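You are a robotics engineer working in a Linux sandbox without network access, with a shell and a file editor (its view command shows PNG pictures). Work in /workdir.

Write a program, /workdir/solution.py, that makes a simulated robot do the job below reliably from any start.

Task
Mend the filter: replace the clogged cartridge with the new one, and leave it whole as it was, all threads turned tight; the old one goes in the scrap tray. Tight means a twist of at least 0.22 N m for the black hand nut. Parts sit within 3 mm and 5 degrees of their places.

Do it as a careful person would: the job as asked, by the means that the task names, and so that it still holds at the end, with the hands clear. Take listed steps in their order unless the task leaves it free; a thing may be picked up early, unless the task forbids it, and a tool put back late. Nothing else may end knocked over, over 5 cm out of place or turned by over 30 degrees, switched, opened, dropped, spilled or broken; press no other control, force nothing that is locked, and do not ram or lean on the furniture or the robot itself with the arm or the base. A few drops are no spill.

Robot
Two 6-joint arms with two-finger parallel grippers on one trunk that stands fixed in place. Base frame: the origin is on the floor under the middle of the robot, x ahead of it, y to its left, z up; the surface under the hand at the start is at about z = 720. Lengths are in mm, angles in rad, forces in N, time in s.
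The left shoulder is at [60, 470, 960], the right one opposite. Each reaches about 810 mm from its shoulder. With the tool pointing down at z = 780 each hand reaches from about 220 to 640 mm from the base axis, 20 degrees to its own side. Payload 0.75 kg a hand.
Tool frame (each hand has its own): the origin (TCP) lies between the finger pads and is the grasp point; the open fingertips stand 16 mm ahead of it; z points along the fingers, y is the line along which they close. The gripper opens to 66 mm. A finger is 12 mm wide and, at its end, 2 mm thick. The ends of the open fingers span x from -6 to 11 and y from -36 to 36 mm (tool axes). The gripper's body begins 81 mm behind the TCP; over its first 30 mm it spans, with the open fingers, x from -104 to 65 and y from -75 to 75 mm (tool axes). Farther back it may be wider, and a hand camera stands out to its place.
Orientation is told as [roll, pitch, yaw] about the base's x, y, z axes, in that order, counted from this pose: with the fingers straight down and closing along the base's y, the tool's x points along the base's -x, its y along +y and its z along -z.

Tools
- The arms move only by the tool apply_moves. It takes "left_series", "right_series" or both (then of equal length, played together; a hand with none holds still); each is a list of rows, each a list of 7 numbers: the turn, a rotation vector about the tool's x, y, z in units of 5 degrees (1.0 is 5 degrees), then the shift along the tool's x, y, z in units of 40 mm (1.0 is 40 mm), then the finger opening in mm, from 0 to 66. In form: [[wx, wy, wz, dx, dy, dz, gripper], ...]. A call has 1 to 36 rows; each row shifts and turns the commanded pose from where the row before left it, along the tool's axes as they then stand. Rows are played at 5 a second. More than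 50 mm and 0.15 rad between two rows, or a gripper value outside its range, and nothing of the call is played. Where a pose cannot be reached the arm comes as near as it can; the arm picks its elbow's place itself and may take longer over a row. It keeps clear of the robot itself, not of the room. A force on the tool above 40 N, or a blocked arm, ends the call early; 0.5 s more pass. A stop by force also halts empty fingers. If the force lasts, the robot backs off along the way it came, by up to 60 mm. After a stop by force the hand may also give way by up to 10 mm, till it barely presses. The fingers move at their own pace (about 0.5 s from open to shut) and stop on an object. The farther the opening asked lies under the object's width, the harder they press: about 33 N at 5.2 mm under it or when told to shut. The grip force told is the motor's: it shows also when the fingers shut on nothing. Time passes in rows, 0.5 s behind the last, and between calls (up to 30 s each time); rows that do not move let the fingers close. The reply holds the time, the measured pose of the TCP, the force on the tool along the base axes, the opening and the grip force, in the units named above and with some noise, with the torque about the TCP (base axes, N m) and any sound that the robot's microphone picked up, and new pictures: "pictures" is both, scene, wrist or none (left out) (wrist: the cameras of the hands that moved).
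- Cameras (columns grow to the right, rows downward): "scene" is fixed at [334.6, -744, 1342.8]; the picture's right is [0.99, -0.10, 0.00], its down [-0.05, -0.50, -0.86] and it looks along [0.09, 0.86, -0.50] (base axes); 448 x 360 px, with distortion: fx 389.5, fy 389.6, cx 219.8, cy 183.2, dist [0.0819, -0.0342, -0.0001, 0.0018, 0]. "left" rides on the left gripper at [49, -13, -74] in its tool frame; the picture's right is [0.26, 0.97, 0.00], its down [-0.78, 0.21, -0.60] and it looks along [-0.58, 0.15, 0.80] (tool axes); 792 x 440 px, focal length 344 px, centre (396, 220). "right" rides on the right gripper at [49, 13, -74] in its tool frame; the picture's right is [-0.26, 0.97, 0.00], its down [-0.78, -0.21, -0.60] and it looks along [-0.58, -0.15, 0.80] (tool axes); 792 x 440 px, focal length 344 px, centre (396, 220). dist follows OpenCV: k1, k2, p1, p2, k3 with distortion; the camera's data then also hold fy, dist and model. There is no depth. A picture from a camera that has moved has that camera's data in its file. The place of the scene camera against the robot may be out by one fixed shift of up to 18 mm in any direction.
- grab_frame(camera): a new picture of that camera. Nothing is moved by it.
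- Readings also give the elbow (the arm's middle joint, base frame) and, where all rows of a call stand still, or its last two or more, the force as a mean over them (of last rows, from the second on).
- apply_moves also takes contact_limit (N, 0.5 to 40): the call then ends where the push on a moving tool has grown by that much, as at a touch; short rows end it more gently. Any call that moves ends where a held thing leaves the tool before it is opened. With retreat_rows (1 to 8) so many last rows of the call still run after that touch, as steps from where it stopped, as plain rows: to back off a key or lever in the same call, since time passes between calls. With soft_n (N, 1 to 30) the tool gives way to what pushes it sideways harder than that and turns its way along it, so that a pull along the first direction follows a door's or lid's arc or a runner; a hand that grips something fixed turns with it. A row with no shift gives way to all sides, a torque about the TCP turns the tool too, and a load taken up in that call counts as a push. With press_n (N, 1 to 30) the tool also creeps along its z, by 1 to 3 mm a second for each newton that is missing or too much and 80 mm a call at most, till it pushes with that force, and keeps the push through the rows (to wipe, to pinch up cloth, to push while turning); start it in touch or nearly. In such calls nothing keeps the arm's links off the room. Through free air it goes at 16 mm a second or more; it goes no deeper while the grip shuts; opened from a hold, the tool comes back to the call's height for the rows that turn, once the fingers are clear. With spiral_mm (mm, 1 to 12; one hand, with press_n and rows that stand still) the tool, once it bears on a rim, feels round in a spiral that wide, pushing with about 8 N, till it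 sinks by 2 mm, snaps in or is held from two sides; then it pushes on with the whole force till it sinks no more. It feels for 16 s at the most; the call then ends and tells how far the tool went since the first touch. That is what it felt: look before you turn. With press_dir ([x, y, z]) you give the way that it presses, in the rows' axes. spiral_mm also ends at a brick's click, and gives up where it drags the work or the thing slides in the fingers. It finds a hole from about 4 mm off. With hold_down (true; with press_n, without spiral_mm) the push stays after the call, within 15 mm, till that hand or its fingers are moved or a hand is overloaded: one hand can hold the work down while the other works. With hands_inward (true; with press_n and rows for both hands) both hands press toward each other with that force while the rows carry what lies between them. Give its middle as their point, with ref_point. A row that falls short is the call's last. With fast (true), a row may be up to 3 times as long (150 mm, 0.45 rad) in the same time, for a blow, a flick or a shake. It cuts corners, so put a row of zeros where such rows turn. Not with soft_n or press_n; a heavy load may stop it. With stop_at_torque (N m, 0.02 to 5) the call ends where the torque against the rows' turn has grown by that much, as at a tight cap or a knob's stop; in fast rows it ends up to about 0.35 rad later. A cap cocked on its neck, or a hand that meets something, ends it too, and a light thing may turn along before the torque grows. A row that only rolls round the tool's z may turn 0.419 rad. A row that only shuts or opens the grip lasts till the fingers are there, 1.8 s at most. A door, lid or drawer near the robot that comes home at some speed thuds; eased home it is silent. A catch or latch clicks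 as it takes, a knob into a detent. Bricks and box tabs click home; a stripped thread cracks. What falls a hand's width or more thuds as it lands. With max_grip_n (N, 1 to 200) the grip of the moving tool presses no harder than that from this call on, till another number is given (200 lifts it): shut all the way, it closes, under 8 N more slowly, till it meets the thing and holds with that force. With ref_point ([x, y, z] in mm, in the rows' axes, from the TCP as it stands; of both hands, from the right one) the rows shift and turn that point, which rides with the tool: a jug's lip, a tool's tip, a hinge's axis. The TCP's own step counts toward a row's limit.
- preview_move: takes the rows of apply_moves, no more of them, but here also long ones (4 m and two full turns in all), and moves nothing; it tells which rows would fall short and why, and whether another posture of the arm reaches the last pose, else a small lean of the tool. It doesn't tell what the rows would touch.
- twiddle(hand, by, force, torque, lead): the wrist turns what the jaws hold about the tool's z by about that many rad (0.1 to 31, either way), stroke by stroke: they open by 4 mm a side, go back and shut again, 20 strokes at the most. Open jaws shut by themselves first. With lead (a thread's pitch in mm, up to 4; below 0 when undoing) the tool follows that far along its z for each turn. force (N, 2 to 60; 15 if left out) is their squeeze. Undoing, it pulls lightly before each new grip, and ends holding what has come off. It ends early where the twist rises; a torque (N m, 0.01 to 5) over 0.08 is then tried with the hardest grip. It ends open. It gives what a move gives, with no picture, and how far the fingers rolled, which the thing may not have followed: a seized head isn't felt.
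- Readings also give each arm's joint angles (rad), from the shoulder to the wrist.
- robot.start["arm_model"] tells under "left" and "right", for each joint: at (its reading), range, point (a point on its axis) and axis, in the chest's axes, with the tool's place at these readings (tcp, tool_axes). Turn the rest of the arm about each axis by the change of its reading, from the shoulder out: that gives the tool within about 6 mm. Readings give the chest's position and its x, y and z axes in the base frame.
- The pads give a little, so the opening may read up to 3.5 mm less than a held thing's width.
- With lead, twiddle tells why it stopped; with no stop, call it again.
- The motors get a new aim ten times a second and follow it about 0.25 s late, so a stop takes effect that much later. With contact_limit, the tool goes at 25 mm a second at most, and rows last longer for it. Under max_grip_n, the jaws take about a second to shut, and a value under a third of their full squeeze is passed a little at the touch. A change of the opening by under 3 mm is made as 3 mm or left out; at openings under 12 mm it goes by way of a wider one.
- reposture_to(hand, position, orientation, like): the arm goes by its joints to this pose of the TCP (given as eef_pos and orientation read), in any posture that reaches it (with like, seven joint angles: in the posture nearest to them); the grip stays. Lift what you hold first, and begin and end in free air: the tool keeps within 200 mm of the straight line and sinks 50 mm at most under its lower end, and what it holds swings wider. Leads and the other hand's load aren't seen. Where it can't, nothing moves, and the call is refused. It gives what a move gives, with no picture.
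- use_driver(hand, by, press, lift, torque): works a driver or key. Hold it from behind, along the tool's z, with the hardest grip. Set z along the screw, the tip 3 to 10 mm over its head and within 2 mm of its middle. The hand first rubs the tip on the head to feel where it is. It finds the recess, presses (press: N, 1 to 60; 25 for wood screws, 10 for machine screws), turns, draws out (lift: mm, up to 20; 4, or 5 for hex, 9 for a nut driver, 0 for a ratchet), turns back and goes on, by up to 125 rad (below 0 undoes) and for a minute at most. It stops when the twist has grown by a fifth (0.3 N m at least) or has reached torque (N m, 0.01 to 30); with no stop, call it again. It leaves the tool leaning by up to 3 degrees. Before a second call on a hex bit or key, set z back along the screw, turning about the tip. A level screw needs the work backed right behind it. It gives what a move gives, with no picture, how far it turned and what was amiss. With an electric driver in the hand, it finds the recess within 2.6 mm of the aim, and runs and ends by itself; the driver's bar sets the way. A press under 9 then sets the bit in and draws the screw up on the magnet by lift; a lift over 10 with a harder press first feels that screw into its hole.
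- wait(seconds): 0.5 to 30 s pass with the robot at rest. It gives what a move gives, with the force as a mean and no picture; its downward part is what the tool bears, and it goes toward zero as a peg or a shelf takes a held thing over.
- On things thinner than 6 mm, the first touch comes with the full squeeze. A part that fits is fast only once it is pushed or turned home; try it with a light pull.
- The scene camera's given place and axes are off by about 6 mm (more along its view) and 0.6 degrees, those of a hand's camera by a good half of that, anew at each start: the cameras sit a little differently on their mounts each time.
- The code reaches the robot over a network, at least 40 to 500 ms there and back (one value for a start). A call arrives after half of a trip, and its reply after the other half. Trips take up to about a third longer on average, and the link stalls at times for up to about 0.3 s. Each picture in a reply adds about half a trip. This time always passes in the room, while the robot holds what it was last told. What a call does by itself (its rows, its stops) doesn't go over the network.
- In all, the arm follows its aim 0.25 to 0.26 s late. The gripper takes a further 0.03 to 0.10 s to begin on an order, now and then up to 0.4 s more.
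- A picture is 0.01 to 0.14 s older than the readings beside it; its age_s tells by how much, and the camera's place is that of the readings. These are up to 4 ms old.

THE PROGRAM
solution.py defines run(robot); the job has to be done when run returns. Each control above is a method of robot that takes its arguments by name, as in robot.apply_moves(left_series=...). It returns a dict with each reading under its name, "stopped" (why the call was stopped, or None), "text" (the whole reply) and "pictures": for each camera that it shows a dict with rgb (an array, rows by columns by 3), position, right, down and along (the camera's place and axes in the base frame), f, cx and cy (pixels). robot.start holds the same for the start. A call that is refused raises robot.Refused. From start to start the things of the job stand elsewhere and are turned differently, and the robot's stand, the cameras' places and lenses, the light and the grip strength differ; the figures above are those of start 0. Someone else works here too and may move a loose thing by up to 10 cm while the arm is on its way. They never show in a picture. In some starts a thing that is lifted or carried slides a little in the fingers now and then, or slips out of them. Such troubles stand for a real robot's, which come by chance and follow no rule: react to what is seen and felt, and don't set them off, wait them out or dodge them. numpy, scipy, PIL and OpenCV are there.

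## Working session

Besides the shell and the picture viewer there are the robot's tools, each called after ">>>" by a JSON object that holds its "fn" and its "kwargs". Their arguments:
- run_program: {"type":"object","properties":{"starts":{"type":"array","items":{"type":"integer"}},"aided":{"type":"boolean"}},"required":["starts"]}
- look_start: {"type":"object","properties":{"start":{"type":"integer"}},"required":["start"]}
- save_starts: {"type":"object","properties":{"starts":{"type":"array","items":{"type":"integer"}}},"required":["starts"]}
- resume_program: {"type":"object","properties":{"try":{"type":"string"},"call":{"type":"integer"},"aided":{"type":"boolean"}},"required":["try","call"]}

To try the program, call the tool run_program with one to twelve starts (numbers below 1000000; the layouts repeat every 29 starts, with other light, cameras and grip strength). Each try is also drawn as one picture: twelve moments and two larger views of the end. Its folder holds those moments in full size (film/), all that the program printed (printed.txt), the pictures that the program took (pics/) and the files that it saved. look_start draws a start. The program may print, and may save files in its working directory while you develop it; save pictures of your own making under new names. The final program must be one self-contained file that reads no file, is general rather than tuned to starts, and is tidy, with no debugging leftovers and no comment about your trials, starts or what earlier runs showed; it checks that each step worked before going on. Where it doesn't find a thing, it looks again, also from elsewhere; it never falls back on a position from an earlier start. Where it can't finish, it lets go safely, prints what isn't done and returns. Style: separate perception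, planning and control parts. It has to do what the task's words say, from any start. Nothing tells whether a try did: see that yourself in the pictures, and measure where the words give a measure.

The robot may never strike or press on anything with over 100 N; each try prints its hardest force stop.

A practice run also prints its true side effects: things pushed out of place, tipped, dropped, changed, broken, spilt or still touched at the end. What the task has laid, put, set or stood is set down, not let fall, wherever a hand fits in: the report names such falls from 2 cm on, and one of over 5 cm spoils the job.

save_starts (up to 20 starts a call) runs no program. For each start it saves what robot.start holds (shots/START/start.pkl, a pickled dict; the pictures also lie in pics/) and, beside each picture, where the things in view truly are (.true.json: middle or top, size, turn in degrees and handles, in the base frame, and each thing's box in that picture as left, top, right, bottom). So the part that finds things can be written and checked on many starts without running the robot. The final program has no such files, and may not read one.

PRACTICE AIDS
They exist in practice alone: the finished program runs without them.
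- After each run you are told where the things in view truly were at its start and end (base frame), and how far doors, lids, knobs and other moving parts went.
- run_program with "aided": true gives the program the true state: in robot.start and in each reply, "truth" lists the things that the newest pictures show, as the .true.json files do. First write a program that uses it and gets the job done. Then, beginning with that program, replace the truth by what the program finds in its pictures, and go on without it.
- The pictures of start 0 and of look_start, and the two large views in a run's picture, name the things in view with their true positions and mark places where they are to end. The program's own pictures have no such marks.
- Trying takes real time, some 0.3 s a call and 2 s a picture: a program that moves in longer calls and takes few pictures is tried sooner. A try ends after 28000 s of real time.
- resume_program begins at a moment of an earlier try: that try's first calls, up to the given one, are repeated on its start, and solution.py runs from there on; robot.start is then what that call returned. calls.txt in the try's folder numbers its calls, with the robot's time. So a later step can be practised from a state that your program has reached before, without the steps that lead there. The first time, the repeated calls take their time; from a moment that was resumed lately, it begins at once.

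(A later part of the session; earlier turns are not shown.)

```bash
cd /workdir; cat src/10_geometry.py src/20_estimation.py src/30_shapes.py
```

```text
"""Mend the water filter: nut off, housing off, swap the cartridge, housing on, nut tight.

Parts of this file: geometry, estimation, perception, control, planning, the job.
Lengths are in mm and angles in rad; a pose is a 4 x 4 matrix in the robot's base frame.
"""
from itertools import product

import cv2
import numpy as np
from scipy.linalg import block_diag
from scipy.spatial.transform import Rotation


class Trouble(Exception):
    """A step cannot be finished."""


class Lost(Trouble):
    """A thing is not, or no longer, where it was believed to be."""

    def __init__(self, thing, how):
        super().__init__(f"the {thing.name} {how}")
        self.thing = thing


# ======================================================================================
# Geometry
# ======================================================================================

TABLE = 720.0
UP = np.array([0.0, 0.0, 1.0])
FINGERS_DOWN = np.diag([-1.0, 1.0, -1.0])
HANDS = ("left", "right")

SHOULDER = {"left": np.array([60.0, 470.0, 960.0]), "right": np.array([60.0, -470.0, 960.0])}
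LINKS = np.array([[0, 0, 0], [0, 0, 0], [59.55, 0, 300], [0, 0, 300], [0, 0, 0], [0, 0, 0]])
JOINT_AXES = np.eye(3)[[2, 1, 1, 2, 1, 2]]
HAND_LENGTH = 199.7
UPPER_ARM, FOREARM = np.linalg.norm(LINKS[2:4], axis=1)
ELBOW_STRAIGHT = np.arctan2(LINKS[2, 0], LINKS[2, 2])


def rot(vector):
    return cv2.Rodrigues(np.asarray(vector, float))[0]


def rotvec(matrix):
    return Rotation.from_matrix(matrix).as_rotvec()


def pose(position=(0, 0, 0), turn=(0, 0, 0)):
    """A pose from a position and a rotation vector or matrix."""
    result = np.eye(4)
    result[:3, :3] = turn if np.ndim(turn) == 2 else rot(turn)
    result[:3, 3] = position
    return result


def inverse(frame):
    return pose(-frame[:3, :3].T @ frame[:3, 3], frame[:3, :3].T)


def apply(frame, points):
    return np.asarray(points, float) @ frame[:3, :3].T + frame[:3, 3]


def difference(start, end):
    """Shift and turn from one pose to another, in the axes of the first."""
    step = inverse(start) @ end
    return np.r_[step[:3, 3], rotvec(step[:3, :3])]


def adjoint(frame):
    """Turns a small motion in the frame's own axes into one in the base frame."""
    turn, result = frame[:3, :3], np.zeros((6, 6))
    result[:3, :3] = result[3:, 3:] = turn
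    result[:3, 3:] = np.cross(frame[:3, 3], turn.T).T
    return result


def raised(frame, height):
    return pose(UP * height) @ frame


def lean(frame):
    """The angle between the frame's z axis and the upright line."""
    return np.arccos(np.clip(frame[2, 2], -1, 1))


def righted(frame):
    """The nearest turn whose z axis points up."""
    axis = np.cross(frame[:3, 2], UP)
    size = np.linalg.norm(axis)
    return rot(axis / max(size, 1e-9) * np.arctan2(size, frame[2, 2])) @ frame[:3, :3]


def blend(start, end, share):
    step = difference(start, end) * share
    return start @ pose(step[:3], step[3:])


def forward(joints):
    """The tool's pose from the shoulder, and the small motion that each joint gives."""
    frame, screws = np.eye(4), []
    for link, axis, angle in zip(LINKS, JOINT_AXES, joints):
        frame = frame @ pose(link, axis * angle)
        direction = frame[:3, :3] @ axis
        screws.append(np.r_[np.cross(frame[:3, 3], direction), direction])
    return frame @ pose(UP * HAND_LENGTH), np.array(screws).T


def backward(tool):
    """Joint angles, elbow up, for a tool pose from the shoulder; stretched out if too far."""
    x, y, z = tool[:3, 3] - HAND_LENGTH * tool[:3, 2]
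    cosine = (x * x + y * y + z * z - UPPER_ARM ** 2 - FOREARM ** 2) / (2 * UPPER_ARM * FOREARM)
    bend, waist = np.arccos(np.clip(cosine, -1, 1)), np.arctan2(y, x)
    upper = np.arctan2(np.hypot(x, y), z) - np.arctan2(FOREARM * np.sin(bend), UPPER_ARM + FOREARM * np.cos(bend))
    wrist = (rot(UP * waist) @ rot([0, upper + bend, 0])).T @ tool[:3, :3]
    return np.array([waist, upper - ELBOW_STRAIGHT, bend + ELBOW_STRAIGHT, np.arctan2(wrist[1, 2], wrist[0, 2]),
                     np.arccos(np.clip(wrist[2, 2], -1, 1)), np.arctan2(wrist[2, 1], -wrist[2, 0])])


def bearing(origin, point):
    return np.arctan2(point[1] - origin[1], point[0] - origin[0])


def tool_pose(position, heading, tilt=0.0, roll=0.0):
    """Fingers down, then tilted towards the heading and rolled about themselves."""
    return pose(position, rot(UP * heading) @ rot([0, -tilt, 0]) @ FINGERS_DOWN @ rot(UP * roll))


# ======================================================================================
# Estimation: one Kalman filter over the arms' errors and the things' poses
# ======================================================================================

def spread(shift, turn):
    """Six standard deviations; either half may be given as one number or as three."""
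    return np.r_[np.broadcast_to(shift, 3), np.broadcast_to(turn, 3)].astype(float)


class Belief:
    """The covariance of the errors of all frames, six numbers for each."""

    def __init__(self):
        self.frames = []
        self.covariance = np.zeros((0, 0))

    def add(self, frame, sigma):
        self.frames.append(frame)
        self.covariance = block_diag(self.covariance, np.diag(sigma ** 2))
        return slice(len(self.covariance) - 6, len(self.covariance))

    def save(self):
        return self.covariance.copy(), [(frame.parent, frame.local) for frame in self.frames]

    def restore(self, saved):
        self.covariance = saved[0].copy()
        for frame, (parent, local) in zip(self.frames, saved[1]):
            frame.parent, frame.local = parent, local

    def update(self, measure, stages):
        """Iterated update; returns by how many standard deviations the frames had to move.

        measure(stage) gives the Jacobian of what was measured, its information matrix and its pull.
        """
        total = np.zeros(len(self.covariance))
        for stage in stages:
            jacobian, information, pull = measure(stage)
            cross = self.covariance @ jacobian.T
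            weight = np.linalg.inv(np.eye(len(pull)) + information @ jacobian @ cross)
            force = weight @ (pull + information @ jacobian @ total)
            step, total = cross @ force - total, cross @ force
            for frame in self.frames:
                frame.correct(step[frame.index])
        self.covariance -= cross @ weight @ information @ cross.T
        self.covariance = (self.covariance + self.covariance.T) / 2
        return np.sqrt(max(force @ jacobian @ total, 0.0))


class Frame:
    """A pose against a parent frame (None: the room), known up to a small motion in its own axes."""

    def __init__(self, belief, parent, local, sigma=np.zeros(6)):
        self.belief, self.parent, self.local = belief, parent, local
        self.index = belief.add(self, sigma)

    def pose(self):
        return self.parent.pose() @ self.local if self.parent else self.local

    def position(self):
        return self.pose()[:3, 3]

    def motions(self):
        return adjoint(self.pose())

    def jacobian(self):
        result = self.parent.jacobian() if self.parent else np.zeros((6, len(self.belief.covariance)))
        result[:, self.index] += self.motions()
        return result

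    def correct(self, step):
        self.local = self.local @ pose(step[:3], step[3:])

    def loosen(self, sigma, axes=np.eye(3)):
        """Adds uncertainty, along the frame's own axes or along others that are given in them."""
        both = block_diag(axes, axes)
        self.belief.covariance[self.index, self.index] += both @ np.diag(sigma ** 2) @ both.T

    def reset(self, parent, local, sigma=np.zeros(6)):
        self.parent, self.local = parent, local
        self.belief.covariance[self.index] = self.belief.covariance[:, self.index] = 0
        self.loosen(sigma)


class Linkage(Frame):
    """The end of an arm: its joints are read with fixed offsets, which are what is estimated."""

    def __init__(self, belief, shoulder, sigma):
        super().__init__(belief, shoulder, np.zeros(6), sigma)
        self.reading = np.zeros(6)

    def pose(self):
        return self.pose_at(self.reading)

    def motions(self):
        return adjoint(self.parent.pose()) @ forward(self.reading + self.local)[1]

    def correct(self, step):
        self.local = self.local + step

    def pose_at(self, reading):
        return self.parent.pose() @ forward(reading + self.local)[0]

    def reading_for(self, tool):
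        return backward(inverse(self.parent.pose()) @ tool) - self.local


# ======================================================================================
# Perception, part 1: the shapes and colours of the things
# ======================================================================================

# Mean and spread of ln(blue/green), ln(red/green) and ln(green), each less that of the table top.
COLOURS = {
    "wood": ((0.00, 0.00, -0.05), (0.08, 0.05, 0.35)),
    "pale": ((0.40, -0.11, 0.25), (0.14, 0.08, 0.28)),
    "dark": ((0.50, -0.14, -1.15), (0.14, 0.09, 0.45)),
    "blue": ((0.97, -0.59, -0.70), (0.16, 0.14, 0.50)),
    "red": ((0.40, 0.93, -1.10), (0.22, 0.22, 0.50)),
    "brown": ((0.15, 0.22, -0.50), (0.12, 0.09, 0.40)),
}
SIDES = np.array([[np.cos(a), np.sin(a), 0] for a in np.arange(16) * np.pi / 8] + [UP, -UP])


def rings(*profile, lobes=0.0):
    """Corners of a round piece from (radius, height) pairs; lobes makes it six-sided."""
    angle = np.arange(48) * np.pi / 24
    scale = 1 - lobes * np.cos(3 * angle) ** 2
    return np.vstack([np.c_[r * scale * np.cos(angle), r * scale * np.sin(angle), 0 * angle + z] for r, z in profile])


def block(x_range, y_range, corner, *profile):
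    """Corners of a box with round upright edges, from (inset, height) pairs."""
    angle = (np.linspace(0, 1, 8) + np.arange(4)[:, None]).ravel() * np.pi / 2
    x = np.where(np.repeat([1, 0, 0, 1], 8), x_range[1] - corner, x_range[0] + corner)
    y = np.where(np.repeat([1, 1, 0, 0], 8), y_range[1] - corner, y_range[0] + corner)
    return np.vstack([np.c_[x + (corner - inset) * np.cos(angle), y + (corner - inset) * np.sin(angle), 0 * angle + z]
                      for inset, z in profile])


class Part:
    """A convex piece of a thing. One without a colour is not looked for, but it hides and obstructs."""

    def __init__(self, points, colour=None):
        self.points, self.colour = points, colour
        self.extent = (points @ SIDES.T).max(0)
        self.skin = points[::max(1, len(points) // 32)]

    def distances(self, points):
        """How far points in the thing's frame lie outside each bounding plane."""
        return points @ SIDES.T - self.extent

    def hides(self, eye, points, margin):
        near, far = self.distances(eye) - margin, self.distances(points) - margin
        crossing = near / np.where(near == far, 1e-9, near - far)
        enters = np.where(near > 0, np.where(far > 0, np.inf, crossing), 0).max(1)
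        leaves = np.where((near <= 0) & (far > 0), crossing, 1).min(1)
        return enters <= leaves


def cartridge_parts(colour):
    return [Part(rings((21.6, 0), (21.85, 0.3), (21.85, 5.4)), "dark"), Part(rings((21.5, 5.4), (21.5, 94.6)), colour),
            Part(rings((21.85, 94.6), (21.85, 99.7), (21.6, 100)), "dark")]


# Every thing has its origin in the middle of its underside; the base has it under the rod.
SHAPES = {
    "base": [Part(block((-55, 95.4), (-50, 50), 18.7, (2.5, 0), (0, 2.3), (0, 23), (2.9, 26)), "pale"),
             Part(rings((4, 26), (4, 154))),
             Part(block((62, 78), (-8, 8), 7, (0, 26), (0, 104))),
             Part(block((66, 142), (-6, 6), 5, (0, 68), (0, 104))),
             Part(block((14, 26), (50, 68), 1, (0, 7), (0, 19)))],
    "housing": [Part(rings((29.3, 0.6), (29.3, 6.9)), "blue"), Part(rings((28.5, 8), (28.5, 109))),
                Part(rings((29.8, 110), (29.8, 116.1), (27.9, 118)), "blue")],
    "nut": [Part(rings((10.1, 0), (10.1, 13.4)), "dark"),
            Part(rings((18.7, 13.4), (18.7, 24.5), (16.7, 26), lobes=0.19), "dark")],
    "old cartridge": cartridge_parts("brown"),
    "new cartridge": cartridge_parts("pale"),
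    "tray": [Part(block((-75, 75), (-69.7, 69.7), 11.5, (2.4, 0), (0, 32.3), (1.2, 33.5)), "red")],
}

# Glossy sides can mirror the table and vanish against it; the rims of these top faces show then.
TOP_FACES = {
    "base": Part(block((-55, 95.4), (-50, 50), 18.7, (0.3, 24.2)), "pale"),
    "housing": Part(rings((29.6, 116.6)), "blue"),
    "nut": Part(rings((18.6, 24.5), lobes=0.19), "dark"),
}

# How high above the table each part's underside lies in the whole filter.
SEATS = {"old cartridge": 34.0, "new cartridge": 34.0, "housing": 26.0, "nut": 144.0}
# The angles from upright at which a part that has fallen over can come to rest.
TOPPLED = {"nut": (1.0, 1.57, np.pi), "housing": (1.57,), "old cartridge": (1.57,), "new cartridge": (1.57,)}
# What the fingers read in a grip; the base is gripped by the housing that is screwed onto it.
WIDTH = {"nut": 35.5, "housing": 58.6, "base": 58.6, "old cartridge": 43.2, "new cartridge": 43.2}
ROD_TOP, TRAY_FLOOR, THREAD_PITCH, THREAD_LENGTH = 154.0, 4.0, 1.25, 7.6

# The hand, in the tool frame. A finger's points are given outwards from the face of its pad.
FINGER_TIP = np.array([[15.2, 15.7, -18], [8.7, 0.2, 15.6], [-1.2, -0.2, 14.56], [-15.7, 3.85, -24.9]])
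FINGER_ROOT = np.array([[20, 34, -42], [20, 75, -55], [-27, 6, -55], [-20, 75, -62]])
GRIPPER_BODY = Part(block((-104, 65), (-75, 75), 20, (0, -200), (0, -81)))
CAMERA_BODY = Part(block((35, 80), (-36, 36), 5, (0, -105), (0, -62)))
CAMERA_MOUNT = {
    "left": pose([48.5, -12.8, -74.5], Rotation.from_matrix(
        [[0.2559, -0.7759, -0.5766], [0.9667, 0.2053, 0.1528], [0, -0.5965, 0.8026]]).as_matrix()),
    "right": pose([48.6, 12.7, -73.7], Rotation.from_matrix(
        [[-0.2559, -0.7759, -0.5766], [0.9667, -0.2053, -0.1528], [0, -0.5965, 0.8026]]).as_matrix()),
}


def finger_points(points, gap, side):
    return (points + [0, gap / 2, 0]) * [1, side, 1]


def hand_parts(gap):
    sections = [[(-7, 12, 0, 8, 0), (-2, 9, 0, 2, 16)], [(-16, 16, 0, 19, -25), (-7, 12, 0, 8, 0)],
                [(-25, 22, 0, 42, -81), (-16, 16, 0, 19, -25)]]
    fingers = [np.array([[x, y, z] for x0, x1, y0, y1, z in section for x in (x0, x1) for y in (y0, y1)])
               for section in sections]
    return [GRIPPER_BODY, CAMERA_BODY] + [Part(finger_points(f, gap, side)) for f in fingers for side in (1, -1)]


class Thing(Frame):
    """A rigid thing of the job. It is unknown until it has been found."""

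    def __init__(self, belief, name):
        super().__init__(belief, None, pose())
        self.name, self.parts, self.known = name, SHAPES[name], False
        self.disturbed = False  # it has been lost, and may have fallen over
        self.corners = np.vstack([part.points for part in self.parts])
        self.height, self.radius = self.corners[:, 2].max(), np.hypot(*self.corners[:, :2].T).max()

    def middle(self):
        return apply(self.pose(), UP * self.height / 2)

    def toppled(self):
        return self.parent is None and lean(self.local) > 0.4

    def resting(self, turn):
        """The pose in which the thing, so turned, rests on the level z = 0 with its middle over the origin."""
        return pose(np.r_[-turn[:2, 2] * self.height / 2, max(0.0, -(self.corners @ turn[2]).min())], turn)

    def loosen_on_table(self, shift, turn):
        """Allows for sliding and spinning on the table; a toppled thing may also have rolled and rocked."""
        self.loosen(spread((shift, shift, 0), (0, 0, turn)), self.local[:3, :3].T)
        if self.toppled():
            self.loosen(spread(0.7, (0.04, 0.04, 0.4)))

    def outline(self, view):
        """For each coloured part: points on its outline (base frame), their outward normals, and the part."""
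        frame, face = self.pose(), TOP_FACES.get(self.name)
        for part in self.parts + ([face] if face else []):
            corners = apply(frame, part.points)
            pixels, depth = view.project(corners)
            if part.colour and depth.min() > 15:
                if part is not face:
                    corners = corners[cv2.convexHull(pixels.astype(np.float32), returnPoints=False).ravel()]
                yield *view.trace(np.vstack([corners, corners[0]])), part


class Hand(Frame):
    """The tool frame, with the arm's chain of frames behind it and the camera's on it."""

    def __init__(self, belief, side):
        shoulder = Frame(belief, None, pose(SHOULDER[side]), spread(4, (0.015, 0.015, 0.001)))
        self.linkage = Linkage(belief, shoulder, np.array([0.02, 0.02, 0.02, 0.05, 0.035, 0.05]))
        super().__init__(belief, self.linkage, pose())
        self.mount = Frame(belief, self, CAMERA_MOUNT[side], spread(3, 0.005))
        self.camera = Frame(belief, self.mount, pose())
        self.name, self.gap = side, 66.0

    @property
    def parts(self):
        return hand_parts(self.gap)

    def read(self, tool_reading):
        """Takes the pose that the motors tell. What the model leaves over wanders as the arm moves."""
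        reading = backward(pose(-SHOULDER[self.name]) @ tool_reading)
        kept = np.exp(-np.linalg.norm(reading - self.linkage.reading) / 0.7)
        self.linkage.reading = reading
        self.local = blend(pose(), self.local, kept)
        self.belief.covariance[self.index] *= kept
        self.belief.covariance[:, self.index] *= kept
        self.loosen(spread(0.5, 0.0015) * np.sqrt(1 - kept ** 2))

    def pose_at(self, reading):
        return self.linkage.pose_at(reading) @ self.local

    def reading_for(self, tool):
        return self.linkage.reading_for(tool @ inverse(self.local))

    def outline(self, view):
        for side in (1, -1):
            corners = finger_points(FINGER_TIP, self.gap, side)
            yield *view.trace(apply(self.pose(), corners)), Part(corners, "shade")
```

```bash
cd /workdir; cat src/40_perception.py
```

```text
# ======================================================================================
# Perception, part 2: fitting outlines to pictures
# ======================================================================================

def sample(image, pixels):
    pixels = pixels.astype(np.float32)
    return cv2.remap(image, pixels[..., 0], pixels[..., 1], cv2.INTER_LINEAR, borderMode=cv2.BORDER_REPLICATE)


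class View:
    """A picture of a hand's camera, with a likelihood map for each colour."""

    def __init__(self, picture, hand, wood):
        self.hand, self.focal = hand, picture["f"]
        self.centre = np.array([picture["cx"], picture["cy"]]) - 0.5
        self.image = cv2.GaussianBlur(picture["rgb"].astype(np.float32), (0, 0), 0.7)
        red, green, blue = np.moveaxis(np.log(self.image + 6), 2, 0)
        tints = np.dstack([blue - green, red - green, green])
        woody = (np.abs(tints[..., 0] + 0.57) < 0.17) & (np.abs(tints[..., 1] - 0.2) < 0.13) & (green > 4.2)
        self.wood = np.median(tints[woody], axis=0) if woody.mean() > 0.08 else wood
        scores = np.array([-0.5 * (((tints - np.float32(self.wood + mean)) / np.float32(sigma)) ** 2).sum(2)
                           for mean, sigma in COLOURS.values()])
        scores = np.exp(scores - scores.max(0))
        self.maps = dict(zip(COLOURS, scores / scores.sum(0)))
        self.maps["ground"] = self.maps["wood"] + self.maps["red"]  # the table top or the tray
        self.maps["shade"] = np.clip(1.4 * (self.wood[2] - green) + 0.2, 0, 1).astype(np.float32)
        self.aim()
        self.mask_fingers()

    def aim(self):
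        self.camera = self.hand.camera.pose()

    def project(self, points):
        local = apply(inverse(self.camera), points)
        return local[..., :2] / np.maximum(local[..., 2:], 1) * self.focal + self.centre, local[..., 2]

    def mask_fingers(self):
        covered = np.zeros(self.image.shape[:2], np.uint8)
        for side in (1, -1):
            corners = finger_points(np.vstack([FINGER_TIP, FINGER_ROOT]), self.hand.gap, side)
            pixels = self.project(apply(self.hand.pose(), corners))[0]
            cv2.fillConvexPoly(covered, cv2.convexHull(np.int32(np.clip(pixels, -5000, 5000))), 1)
        self.clear = cv2.dilate(covered, np.ones((11, 11), np.uint8)) == 0

    def shows(self, pixels, past_fingers=True):
        """Which pixels lie in the picture and are not covered by the hand's own fingers."""
        size = np.array(self.clear.shape[::-1])
        inside = ((pixels > 4) & (pixels < size - 5)).all(-1)
        column, row = np.moveaxis(np.clip(pixels, 0, size - 1).astype(int), -1, 0)
        return inside & self.clear[row, column] if past_fingers else inside

    def trace(self, corners):
        """Points along a chain of corners, a few pixels apart, and the normals in the picture."""
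        pixels = self.project(corners)[0]
        steps = np.diff(pixels, axis=0)
        lengths = np.linalg.norm(steps, axis=1) + 1e-9
        ends = np.cumsum(lengths)
        along = np.arange(1, ends[-1], max(3.5, ends[-1] / 300))
        k = np.searchsorted(ends, along)
        share = 1 - (ends[k] - along) / lengths[k]
        normals = steps[k, ::-1] * [1, -1] / lengths[k, None]
        normals *= np.sign(((pixels[k] - pixels.mean(0)) * normals).sum(1))[:, None]
        return corners[k] + (corners[k + 1] - corners[k]) * share[:, None], normals

    def profiles(self, image, pixels, normals, offsets):
        line = pixels[:, None] + normals[:, None] * offsets[:, None]
        tangents = (normals[:, ::-1] * [-1, 1])[:, None]
        return sum(sample(image, line + tangents * aside) for aside in (-1.3, 0, 1.3)) / 3

    def edges(self, pixels, normals, colour, reach):
        """How far along each normal the colour ends, and how well that shows (0 to 1).

        Glare can take the colour off a surface, so close to the expected place any sharp step counts in part.
        """
        if reach > 3:
            offsets = np.arange(-reach - 2.0, reach + 2.1)
            values = self.profiles(self.maps[colour], pixels, normals, offsets)
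            slopes, offsets = values[:, :-4] - values[:, 4:], offsets[2:-2]
            found = slopes.max(1) > 0.3
        else:
            offsets = np.arange(-reach - 2.0, reach + 2.1, 0.5)
            values = self.profiles(self.image, pixels, normals, offsets)
            contrast = values[:, offsets < -1.5].mean(1) - values[:, offsets > 1.5].mean(1)
            values = (values * contrast[:, None]).sum(2)
            slopes, offsets = values[:, :-2] - values[:, 2:], offsets[1:-1]
            sides = self.profiles(self.maps[colour], pixels, normals, np.array([-5.0, -3, 3, 5]))
            strength = (contrast ** 2).sum(1)
            coloured = sides[:, :2].max(1) - sides[:, 2:].min(1) > 0.35
            found = np.maximum(coloured & (strength > 12 ** 2), 0.6 * ((strength > 25 ** 2) & (slopes.max(1) > 0.25 * strength)))
        weighted = slopes * np.exp(-0.5 * (offsets / reach) ** 2)
        best = np.clip(weighted.argmax(1), 1, len(offsets) - 2)
        before, peak, after = (slopes[np.arange(len(best)), best + k] for k in (-1, 0, 1))
        fraction = np.clip((before - after) / (2 * np.minimum(before - 2 * peak + after, -1e-6)), -1, 1)
        distances = offsets[best] + fraction * (offsets[1] - offsets[0])
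        return distances, found * (np.abs(distances) < reach)


class Fit:
    """Moves the estimate so that the outlines of some things lie on the edges in a view."""

    REACHES = (20, 14, 10, 7, 5, 4, 3, 2, 2)

    def __init__(self, view, things, others):
        self.view, self.things, self.others = view, things, others
        self.count, self.support, self.surprise = 0, 0.0, 0.0

    def arcs(self):
        """The visible stretches of outline: (thing, part, points, pixels, normals)."""
        view, result = self.view, []
        view.aim()
        solids = [(other, inverse(other.pose()), other.parts) for other in self.others if other is not view.hand]
        for thing in self.things:
            for points, normals, part in thing.outline(view):
                pixels, rim = view.project(points)[0], part in TOP_FACES.values()
                seen = view.shows(pixels, past_fingers=thing is not view.hand)
                for other, frame, solid in solids if thing is not view.hand else []:
                    eye, local = apply(frame, view.camera[:3, 3]), apply(frame, points)
                    for piece in solid:
                        if piece is not part and seen.any():
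                            # No edge shows against a piece of the same colour behind it, either.
                            depth = 2 if other is thing and piece.colour == part.colour and not rim else 1
                            ends = eye + depth * (local[seen] - eye)
                            seen[seen] = ~piece.hides(eye, ends, -0.7 if other in self.things else 1.5)
                if seen.sum() > 2:
                    result.append((thing, part, points[seen], pixels[seen], normals[seen]))
        return result

    def gradients(self, points, normals):
        """How each point's distance along its normal changes with a small motion of the thing."""
        local = apply(inverse(self.view.camera), points)
        slope = np.c_[normals, -(normals * local[:, :2]).sum(1) / local[:, 2]] * self.view.focal / local[:, 2:]
        slope = slope @ self.view.camera[:3, :3].T
        return np.c_[slope, np.cross(points, slope)]

    def jacobian(self, thing):
        return thing.jacobian() - self.view.hand.camera.jacobian()

    def uncertainty(self, arcs):
        """Three standard deviations of the outline's place, in pixels."""
        worst = 0.0
        for thing, _, points, _, normals in arcs:
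            rows = self.gradients(points[::3], normals[::3]) @ self.jacobian(thing)
            worst = max(worst, ((rows @ thing.belief.covariance) * rows).sum(1).max())
        return 3 * np.sqrt(worst)

    def contrast(self):
        """How well the outlines, as they lie now, part their colours from the surroundings."""
        offsets = np.array([-10.0, -6, -2, 2, 6, 10])
        steps = [self.view.profiles(self.view.maps[part.colour], pixels, normals, offsets) @ -np.sign(offsets)
                 for _, part, _, pixels, normals in self.arcs()]
        return sum(map(np.sum, steps)) / np.sqrt(1 + sum(map(len, steps)))

    def best_shift(self, arcs, reach):
        steps = np.arange(-reach, reach + 1.0, 2)
        shifts = np.dstack(np.meshgrid(steps, steps)).reshape(-1, 1, 2)
        score = 0
        for _, part, _, pixels, normals in arcs:
            image = self.view.maps[part.colour]
            contrast = sample(image, pixels - 3 * normals + shifts) - sample(image, pixels + 3 * normals + shifts)
            score = score + contrast.sum(1) / np.sqrt(len(pixels))
        return shifts[np.argmax(score * (1 - 0.2 * (shifts ** 2).sum((1, 2)) / reach ** 2)), 0]

    def measure(self, stage):
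        reach, shift = stage
        size = 6 * len(self.things)
        information, pull, hits = np.zeros((size, size)), np.zeros(size), []
        for thing, part, points, pixels, normals in self.arcs():
            if shift is None:
                distances, found = self.view.edges(pixels, normals, part.colour, reach)
                scale = max(0.6, reach / 4)
                weights = found ** 2 / (1 + (distances / (2 * scale if reach > 3 else scale)) ** 2) / (2 * scale) ** 2
                hit = found * (np.abs(distances) < 1.2)
                hits.append(hit[hit > 0] if part in TOP_FACES.values() else hit)  # a rim need not show
            else:
                distances, weights = normals @ shift, np.full(len(points), 0.01)
            rows = self.gradients(points, normals)
            common = rows.T @ weights / (weights.sum() + 1 / 0.35 ** 2)  # blur widens a whole outline alike
            own = slice(6 * self.things.index(thing), 6 * self.things.index(thing) + 6)
            information[own, own] += rows.T @ (rows * weights[:, None]) - np.outer(common, rows.T @ weights)
            pull[own] += rows.T @ (weights * distances) - common * (weights @ distances)
        self.count = sum(map(len, hits))
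        self.support = sum(map(np.sum, hits)) / max(self.count, 1)
        return np.vstack([self.jacobian(thing) for thing in self.things]), information, pull

    def run(self, least_support=0.5, reach=None):
        """True if the things show where they are believed to be; None if too little of them can show."""
        belief, hand = self.view.hand.belief, self.view.hand
        saved = belief.save()
        hand.camera.reset(hand.mount, pose(), spread(0.15, 0.0012))
        arcs = self.arcs()
        if sum(len(arc[2]) for arc in arcs) < 20:
            return None
        reach = reach or np.clip(self.uncertainty(arcs), 4, 50)
        stages = [(r, None) for r in self.REACHES if r <= reach]
        if reach > 8:
            stages = [(reach, self.best_shift(arcs, reach))] + stages
        self.surprise = belief.update(self.measure, stages)
        if self.count >= 20 and self.support >= least_support and self.surprise < 6:
            return True
        belief.restore(saved)
        self.view.aim()
        return False


def stances(thing):
    """The poses in which a thing may rest on the table, over the origin."""
    count, span = {"base": (24, 2 * np.pi), "tray": (10, np.pi), "nut": (3, np.pi / 3)}.get(thing.name, (1, 0))
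    turns = [rot(UP * span * k / count) for k in range(count)]
    for angle in TOPPLED[thing.name] if thing.disturbed else ():
        turns += [rot(UP * k * np.pi / 12) @ rot([0, angle, 0]) @ rot(UP * k * np.pi / 9 * np.sin(angle))
                  for k in range(4 if angle == np.pi else 24)]
    return [raised(thing.resting(turn), TABLE) for turn in turns]


def flipped(thing, former):
    """The plate's outline is the same after half a turn; one that has been moved has not been turned so far."""
    return thing.name == "base" and former[:3, 3].any() and former[:3, 0] @ thing.pose()[:3, 0] < 0


def colour_patches(group, stance):
    """Points at which a colour should show if the first thing has a pose: in the parts, and round the foot."""
    root, patches = group[0], []
    for thing in group:
        for part in thing.parts[::-1]:  # the top shows best, so it is tried first
            if part.colour:
                middle, picked = part.points.mean(0), part.points[np.arange(16) * 37 % len(part.points)]
                inner = middle + (picked - middle) * np.tile([[0.6], [0.85]], (8, 1))
                patches.append((apply(stance @ inverse(root.pose()) @ thing.pose(), inner), part.colour))
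    foot = apply(stance, np.vstack([part.points for part in root.parts if part.colour]))
    apron = (foot[(foot @ SIDES[:16].T).argmax(0)] + 12 * SIDES[:16]) * [1, 1, 0] + UP * TABLE
    return patches + [(apron, "ground" if root.disturbed else "wood")]


def candidates(view, group, near, radius, count=4):
    """The poses on the table at which the picture best has the colours of a thing and what it carries."""
    steps = np.arange(-radius, radius + 1, 7.0)
    grid = np.stack(np.meshgrid(near[0] + steps, near[1] + steps, [0.0]), -1).reshape(-1, 3)
    grid = grid[(grid[:, 0] > 200) & view.shows(view.project(grid + UP * (TABLE + 20))[0])]
    turns = stances(group[0])
    scores = np.zeros((len(turns), len(grid)))
    for score, turn in zip(scores, turns):
        alive = np.arange(len(grid))
        for points, colour in colour_patches(group, turn):
            if len(alive):
                pixels = view.project(grid[alive, None] + points)[0]
                seen = view.shows(pixels)
                match = (sample(view.maps[colour], pixels) * seen).sum(1) / np.maximum(seen.sum(1), 1)
                score[alive] += seen.mean(1) * np.log((0.1 + match) / 0.4)
                alive = alive[score[alive] > -1.0]
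    result = []
    for _ in range(count if scores.size else 0):
        around = np.linalg.norm(grid - grid[scores.max(0).argmax()], axis=1) < 25
        nearby = scores[:, around]
        # Colours hardly tell how a small thing lies, so for one that may have toppled every stance gets its try.
        for k in np.argsort(-nearby.max(1))[:None if group[0].disturbed else 1]:
            if nearby[k].max() > 0.6:
                result.append(pose(grid[around][nearby[k].argmax()]) @ turns[k])
        scores[:, around] = 0
    return result


class Scene:
    """What is known of the things and the hands, kept up to date from pictures."""

    def __init__(self):
        self.belief = Belief()
        self.hands = {side: Hand(self.belief, side) for side in HANDS}
        self.things = {name: Thing(self.belief, name) for name in SHAPES}
        self.wood = {side: np.array([-0.54, 0.2, 4.95]) for side in HANDS}
        self.cells = np.stack(np.meshgrid(np.arange(180, 760, 10.0), np.arange(-560, 480, 10.0), [TABLE]), -1)[:, :, 0]
        self.bare = np.zeros(self.cells.shape[:2], bool)
        base = self.things["base"]
        for name, height in SEATS.items():
            if name != "new cartridge":
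                self.things[name].reset(base, pose(UP * height), spread((0.5, 0.5, 0.2), (0.002, 0.002, 0.05)))

    def solids(self):
        return [thing for thing in self.things.values() if thing.known] + list(self.hands.values())

    def group(self, thing):
        """A thing together with what it carries."""
        return [thing] + [other for other in self.things.values() if other.parent is thing]

    def root(self, thing):
        """What a thing stands on or in; the thing itself if that is the table."""
        return thing.parent if isinstance(thing.parent, Thing) else thing

    def load(self, hand):
        return next((thing for thing in self.things.values() if thing.parent is hand), None)

    def forget(self, thing):
        """Keeps of a thing's place only that it is likely to be on the table nearby."""
        thing.reset(None, pose(np.r_[thing.middle()[:2], TABLE], righted(thing.pose())))
        thing.disturbed = thing.name in TOPPLED
        for member in self.group(thing):
            member.known = False

    def view(self, side, picture):
        hand = self.hands[side]
        axes = Rotation.from_matrix(np.array([picture["right"], picture["down"], picture["along"]]).T)
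        hand.read(pose(picture["position"], axes.as_matrix()) @ inverse(CAMERA_MOUNT[side]))
        hand.camera.reset(hand.mount, pose())
        view = View(picture, hand, self.wood[side])
        self.wood[side] = view.wood
        return view

    def fit_fingers(self, view):
        """How the camera sits on its hand, by the open fingers' outline: (support, belief); nothing is changed.

        A lit pad has an inner edge that looks much like the outline, so the fit is begun from many sides.
        """
        saved = self.belief.save()
        best = (0.0, saved)
        for shift in product((-5, 0, 5), repeat=3):
            view.hand.mount.correct(np.r_[shift, 0, 0, 0])
            fit = Fit(view, [view.hand], [])
            if fit.run(reach=10) and fit.support > best[0]:
                best = (fit.support, self.belief.save())
            self.belief.restore(saved)
        return best

    def best_turn(self, view, thing):
        """A thing's pose, turned about its own axis to where its outline best follows its colour."""
        start, scores = thing.local, []
        turned = [start @ pose(turn=UP * angle) for angle in np.arange(36) * np.pi / 18]
        for thing.local in turned:
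            scores.append(Fit(view, [thing], self.solids()).contrast())
        thing.local = start
        return turned[np.argmax(scores)]

    def search(self, view, thing, near=(500, -50), radius=520, least_support=0.6):
        """Looks for a thing that stands somewhere on the table."""
        group, saved, former = self.group(thing), self.belief.save(), thing.pose()
        known, best = thing.known, (0.0, saved)
        for member in group:
            member.known = True
        for guess in candidates(view, group, near, radius):
            for _ in range(2):
                thing.reset(None, guess)
                thing.loosen_on_table(40, 0.3)
                fit = Fit(view, group, self.solids())
                found, score = fit.run(least_support=0.3, reach=20), fit.support ** 2 * np.sqrt(fit.count)
                if found and fit.support >= least_support and score > best[0] and not flipped(thing, former):
                    best = (score, self.belief.save())
                guess = self.best_turn(view, thing) if found and thing.name == "base" else None
                self.belief.restore(saved)
                view.aim()
                if guess is None:
                    break
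        self.belief.restore(best[1])
        view.aim()
        for member in group:
            member.known = known or best[0] > 0
        return bool(best[0] > 0)

    def search_rod(self, view, thing):
        """Looks whether a part that was lost over the rod has slid down it."""
        base, saved = self.things["base"], self.belief.save()
        local = inverse(base.pose()) @ thing.pose()
        if thing.name in SEATS and base.known and np.hypot(*local[:2, 3]) < 40:
            thing.reset(base, pose(UP * (SEATS[thing.name] + 3), local[:3, :3]), spread((1, 1, 5), (0.01, 0.01, 0.3)))
            thing.known = bool(Fit(view, [thing], self.solids()).run(least_support=0.62))
            if not thing.known:
                self.belief.restore(saved)
        return thing.known

    def restarts(self, view, thing, count):
        """Poses from which to fit a thing anew: it may have slid in the fingers, or slid or spun on the table."""
        yield thing.local
        if thing.parent:
            yield from [thing.local @ pose(UP * -slid) for slid in (9, 18, 27, 36) if slid < thing.height]
        elif thing.name == "base" and count > 120:
            yield self.best_turn(view, thing)

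    def check(self, view, thing):
        """Fits a thing where it is believed to be or, if it fits better there, to where it has slid, spun or gone."""
        group, before = self.group(thing), self.belief.save()
        fit = Fit(view, group, self.solids())
        found = fit.run(least_support=0.4)
        if found is None or found and fit.support > 0.7:
            return found
        best, least = self.belief.save(), max(0.58 + 7 / max(fit.count, 20), found * fit.support + 0.12)
        self.belief.restore(before)
        for thing.local in self.restarts(view, thing, fit.count):
            if thing.parent:
                thing.loosen(spread(4, 0.08))
            else:
                thing.loosen_on_table(10, 0.1)
            again = Fit(view, group, self.solids())
            if again.run(least_support=least):
                found, best, least = True, self.belief.save(), again.support
            self.belief.restore(before)
            if least > 0.8 and found:
                break
        self.belief.restore(best)
        view.aim()
        if thing.parent is None and thing.disturbed:
            return self.search(view, thing, thing.middle(), 130, least) or found
        return found or (thing.parent is None and fit.support < 0.3 and self.search(view, thing, thing.middle(), 130))

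    def observe(self, view):
        """Checks every known thing against a view. Returns those that showed."""
        seen = []
        for thing in self.things.values():
            if thing.known and not isinstance(thing.parent, Thing) and self.check(view, thing):
                seen += self.group(thing)
        if seen:
            pixels = view.project(self.cells)[0]
            self.bare |= view.shows(pixels) & (sample(view.maps["wood"], pixels) > 0.7)
        return seen
```

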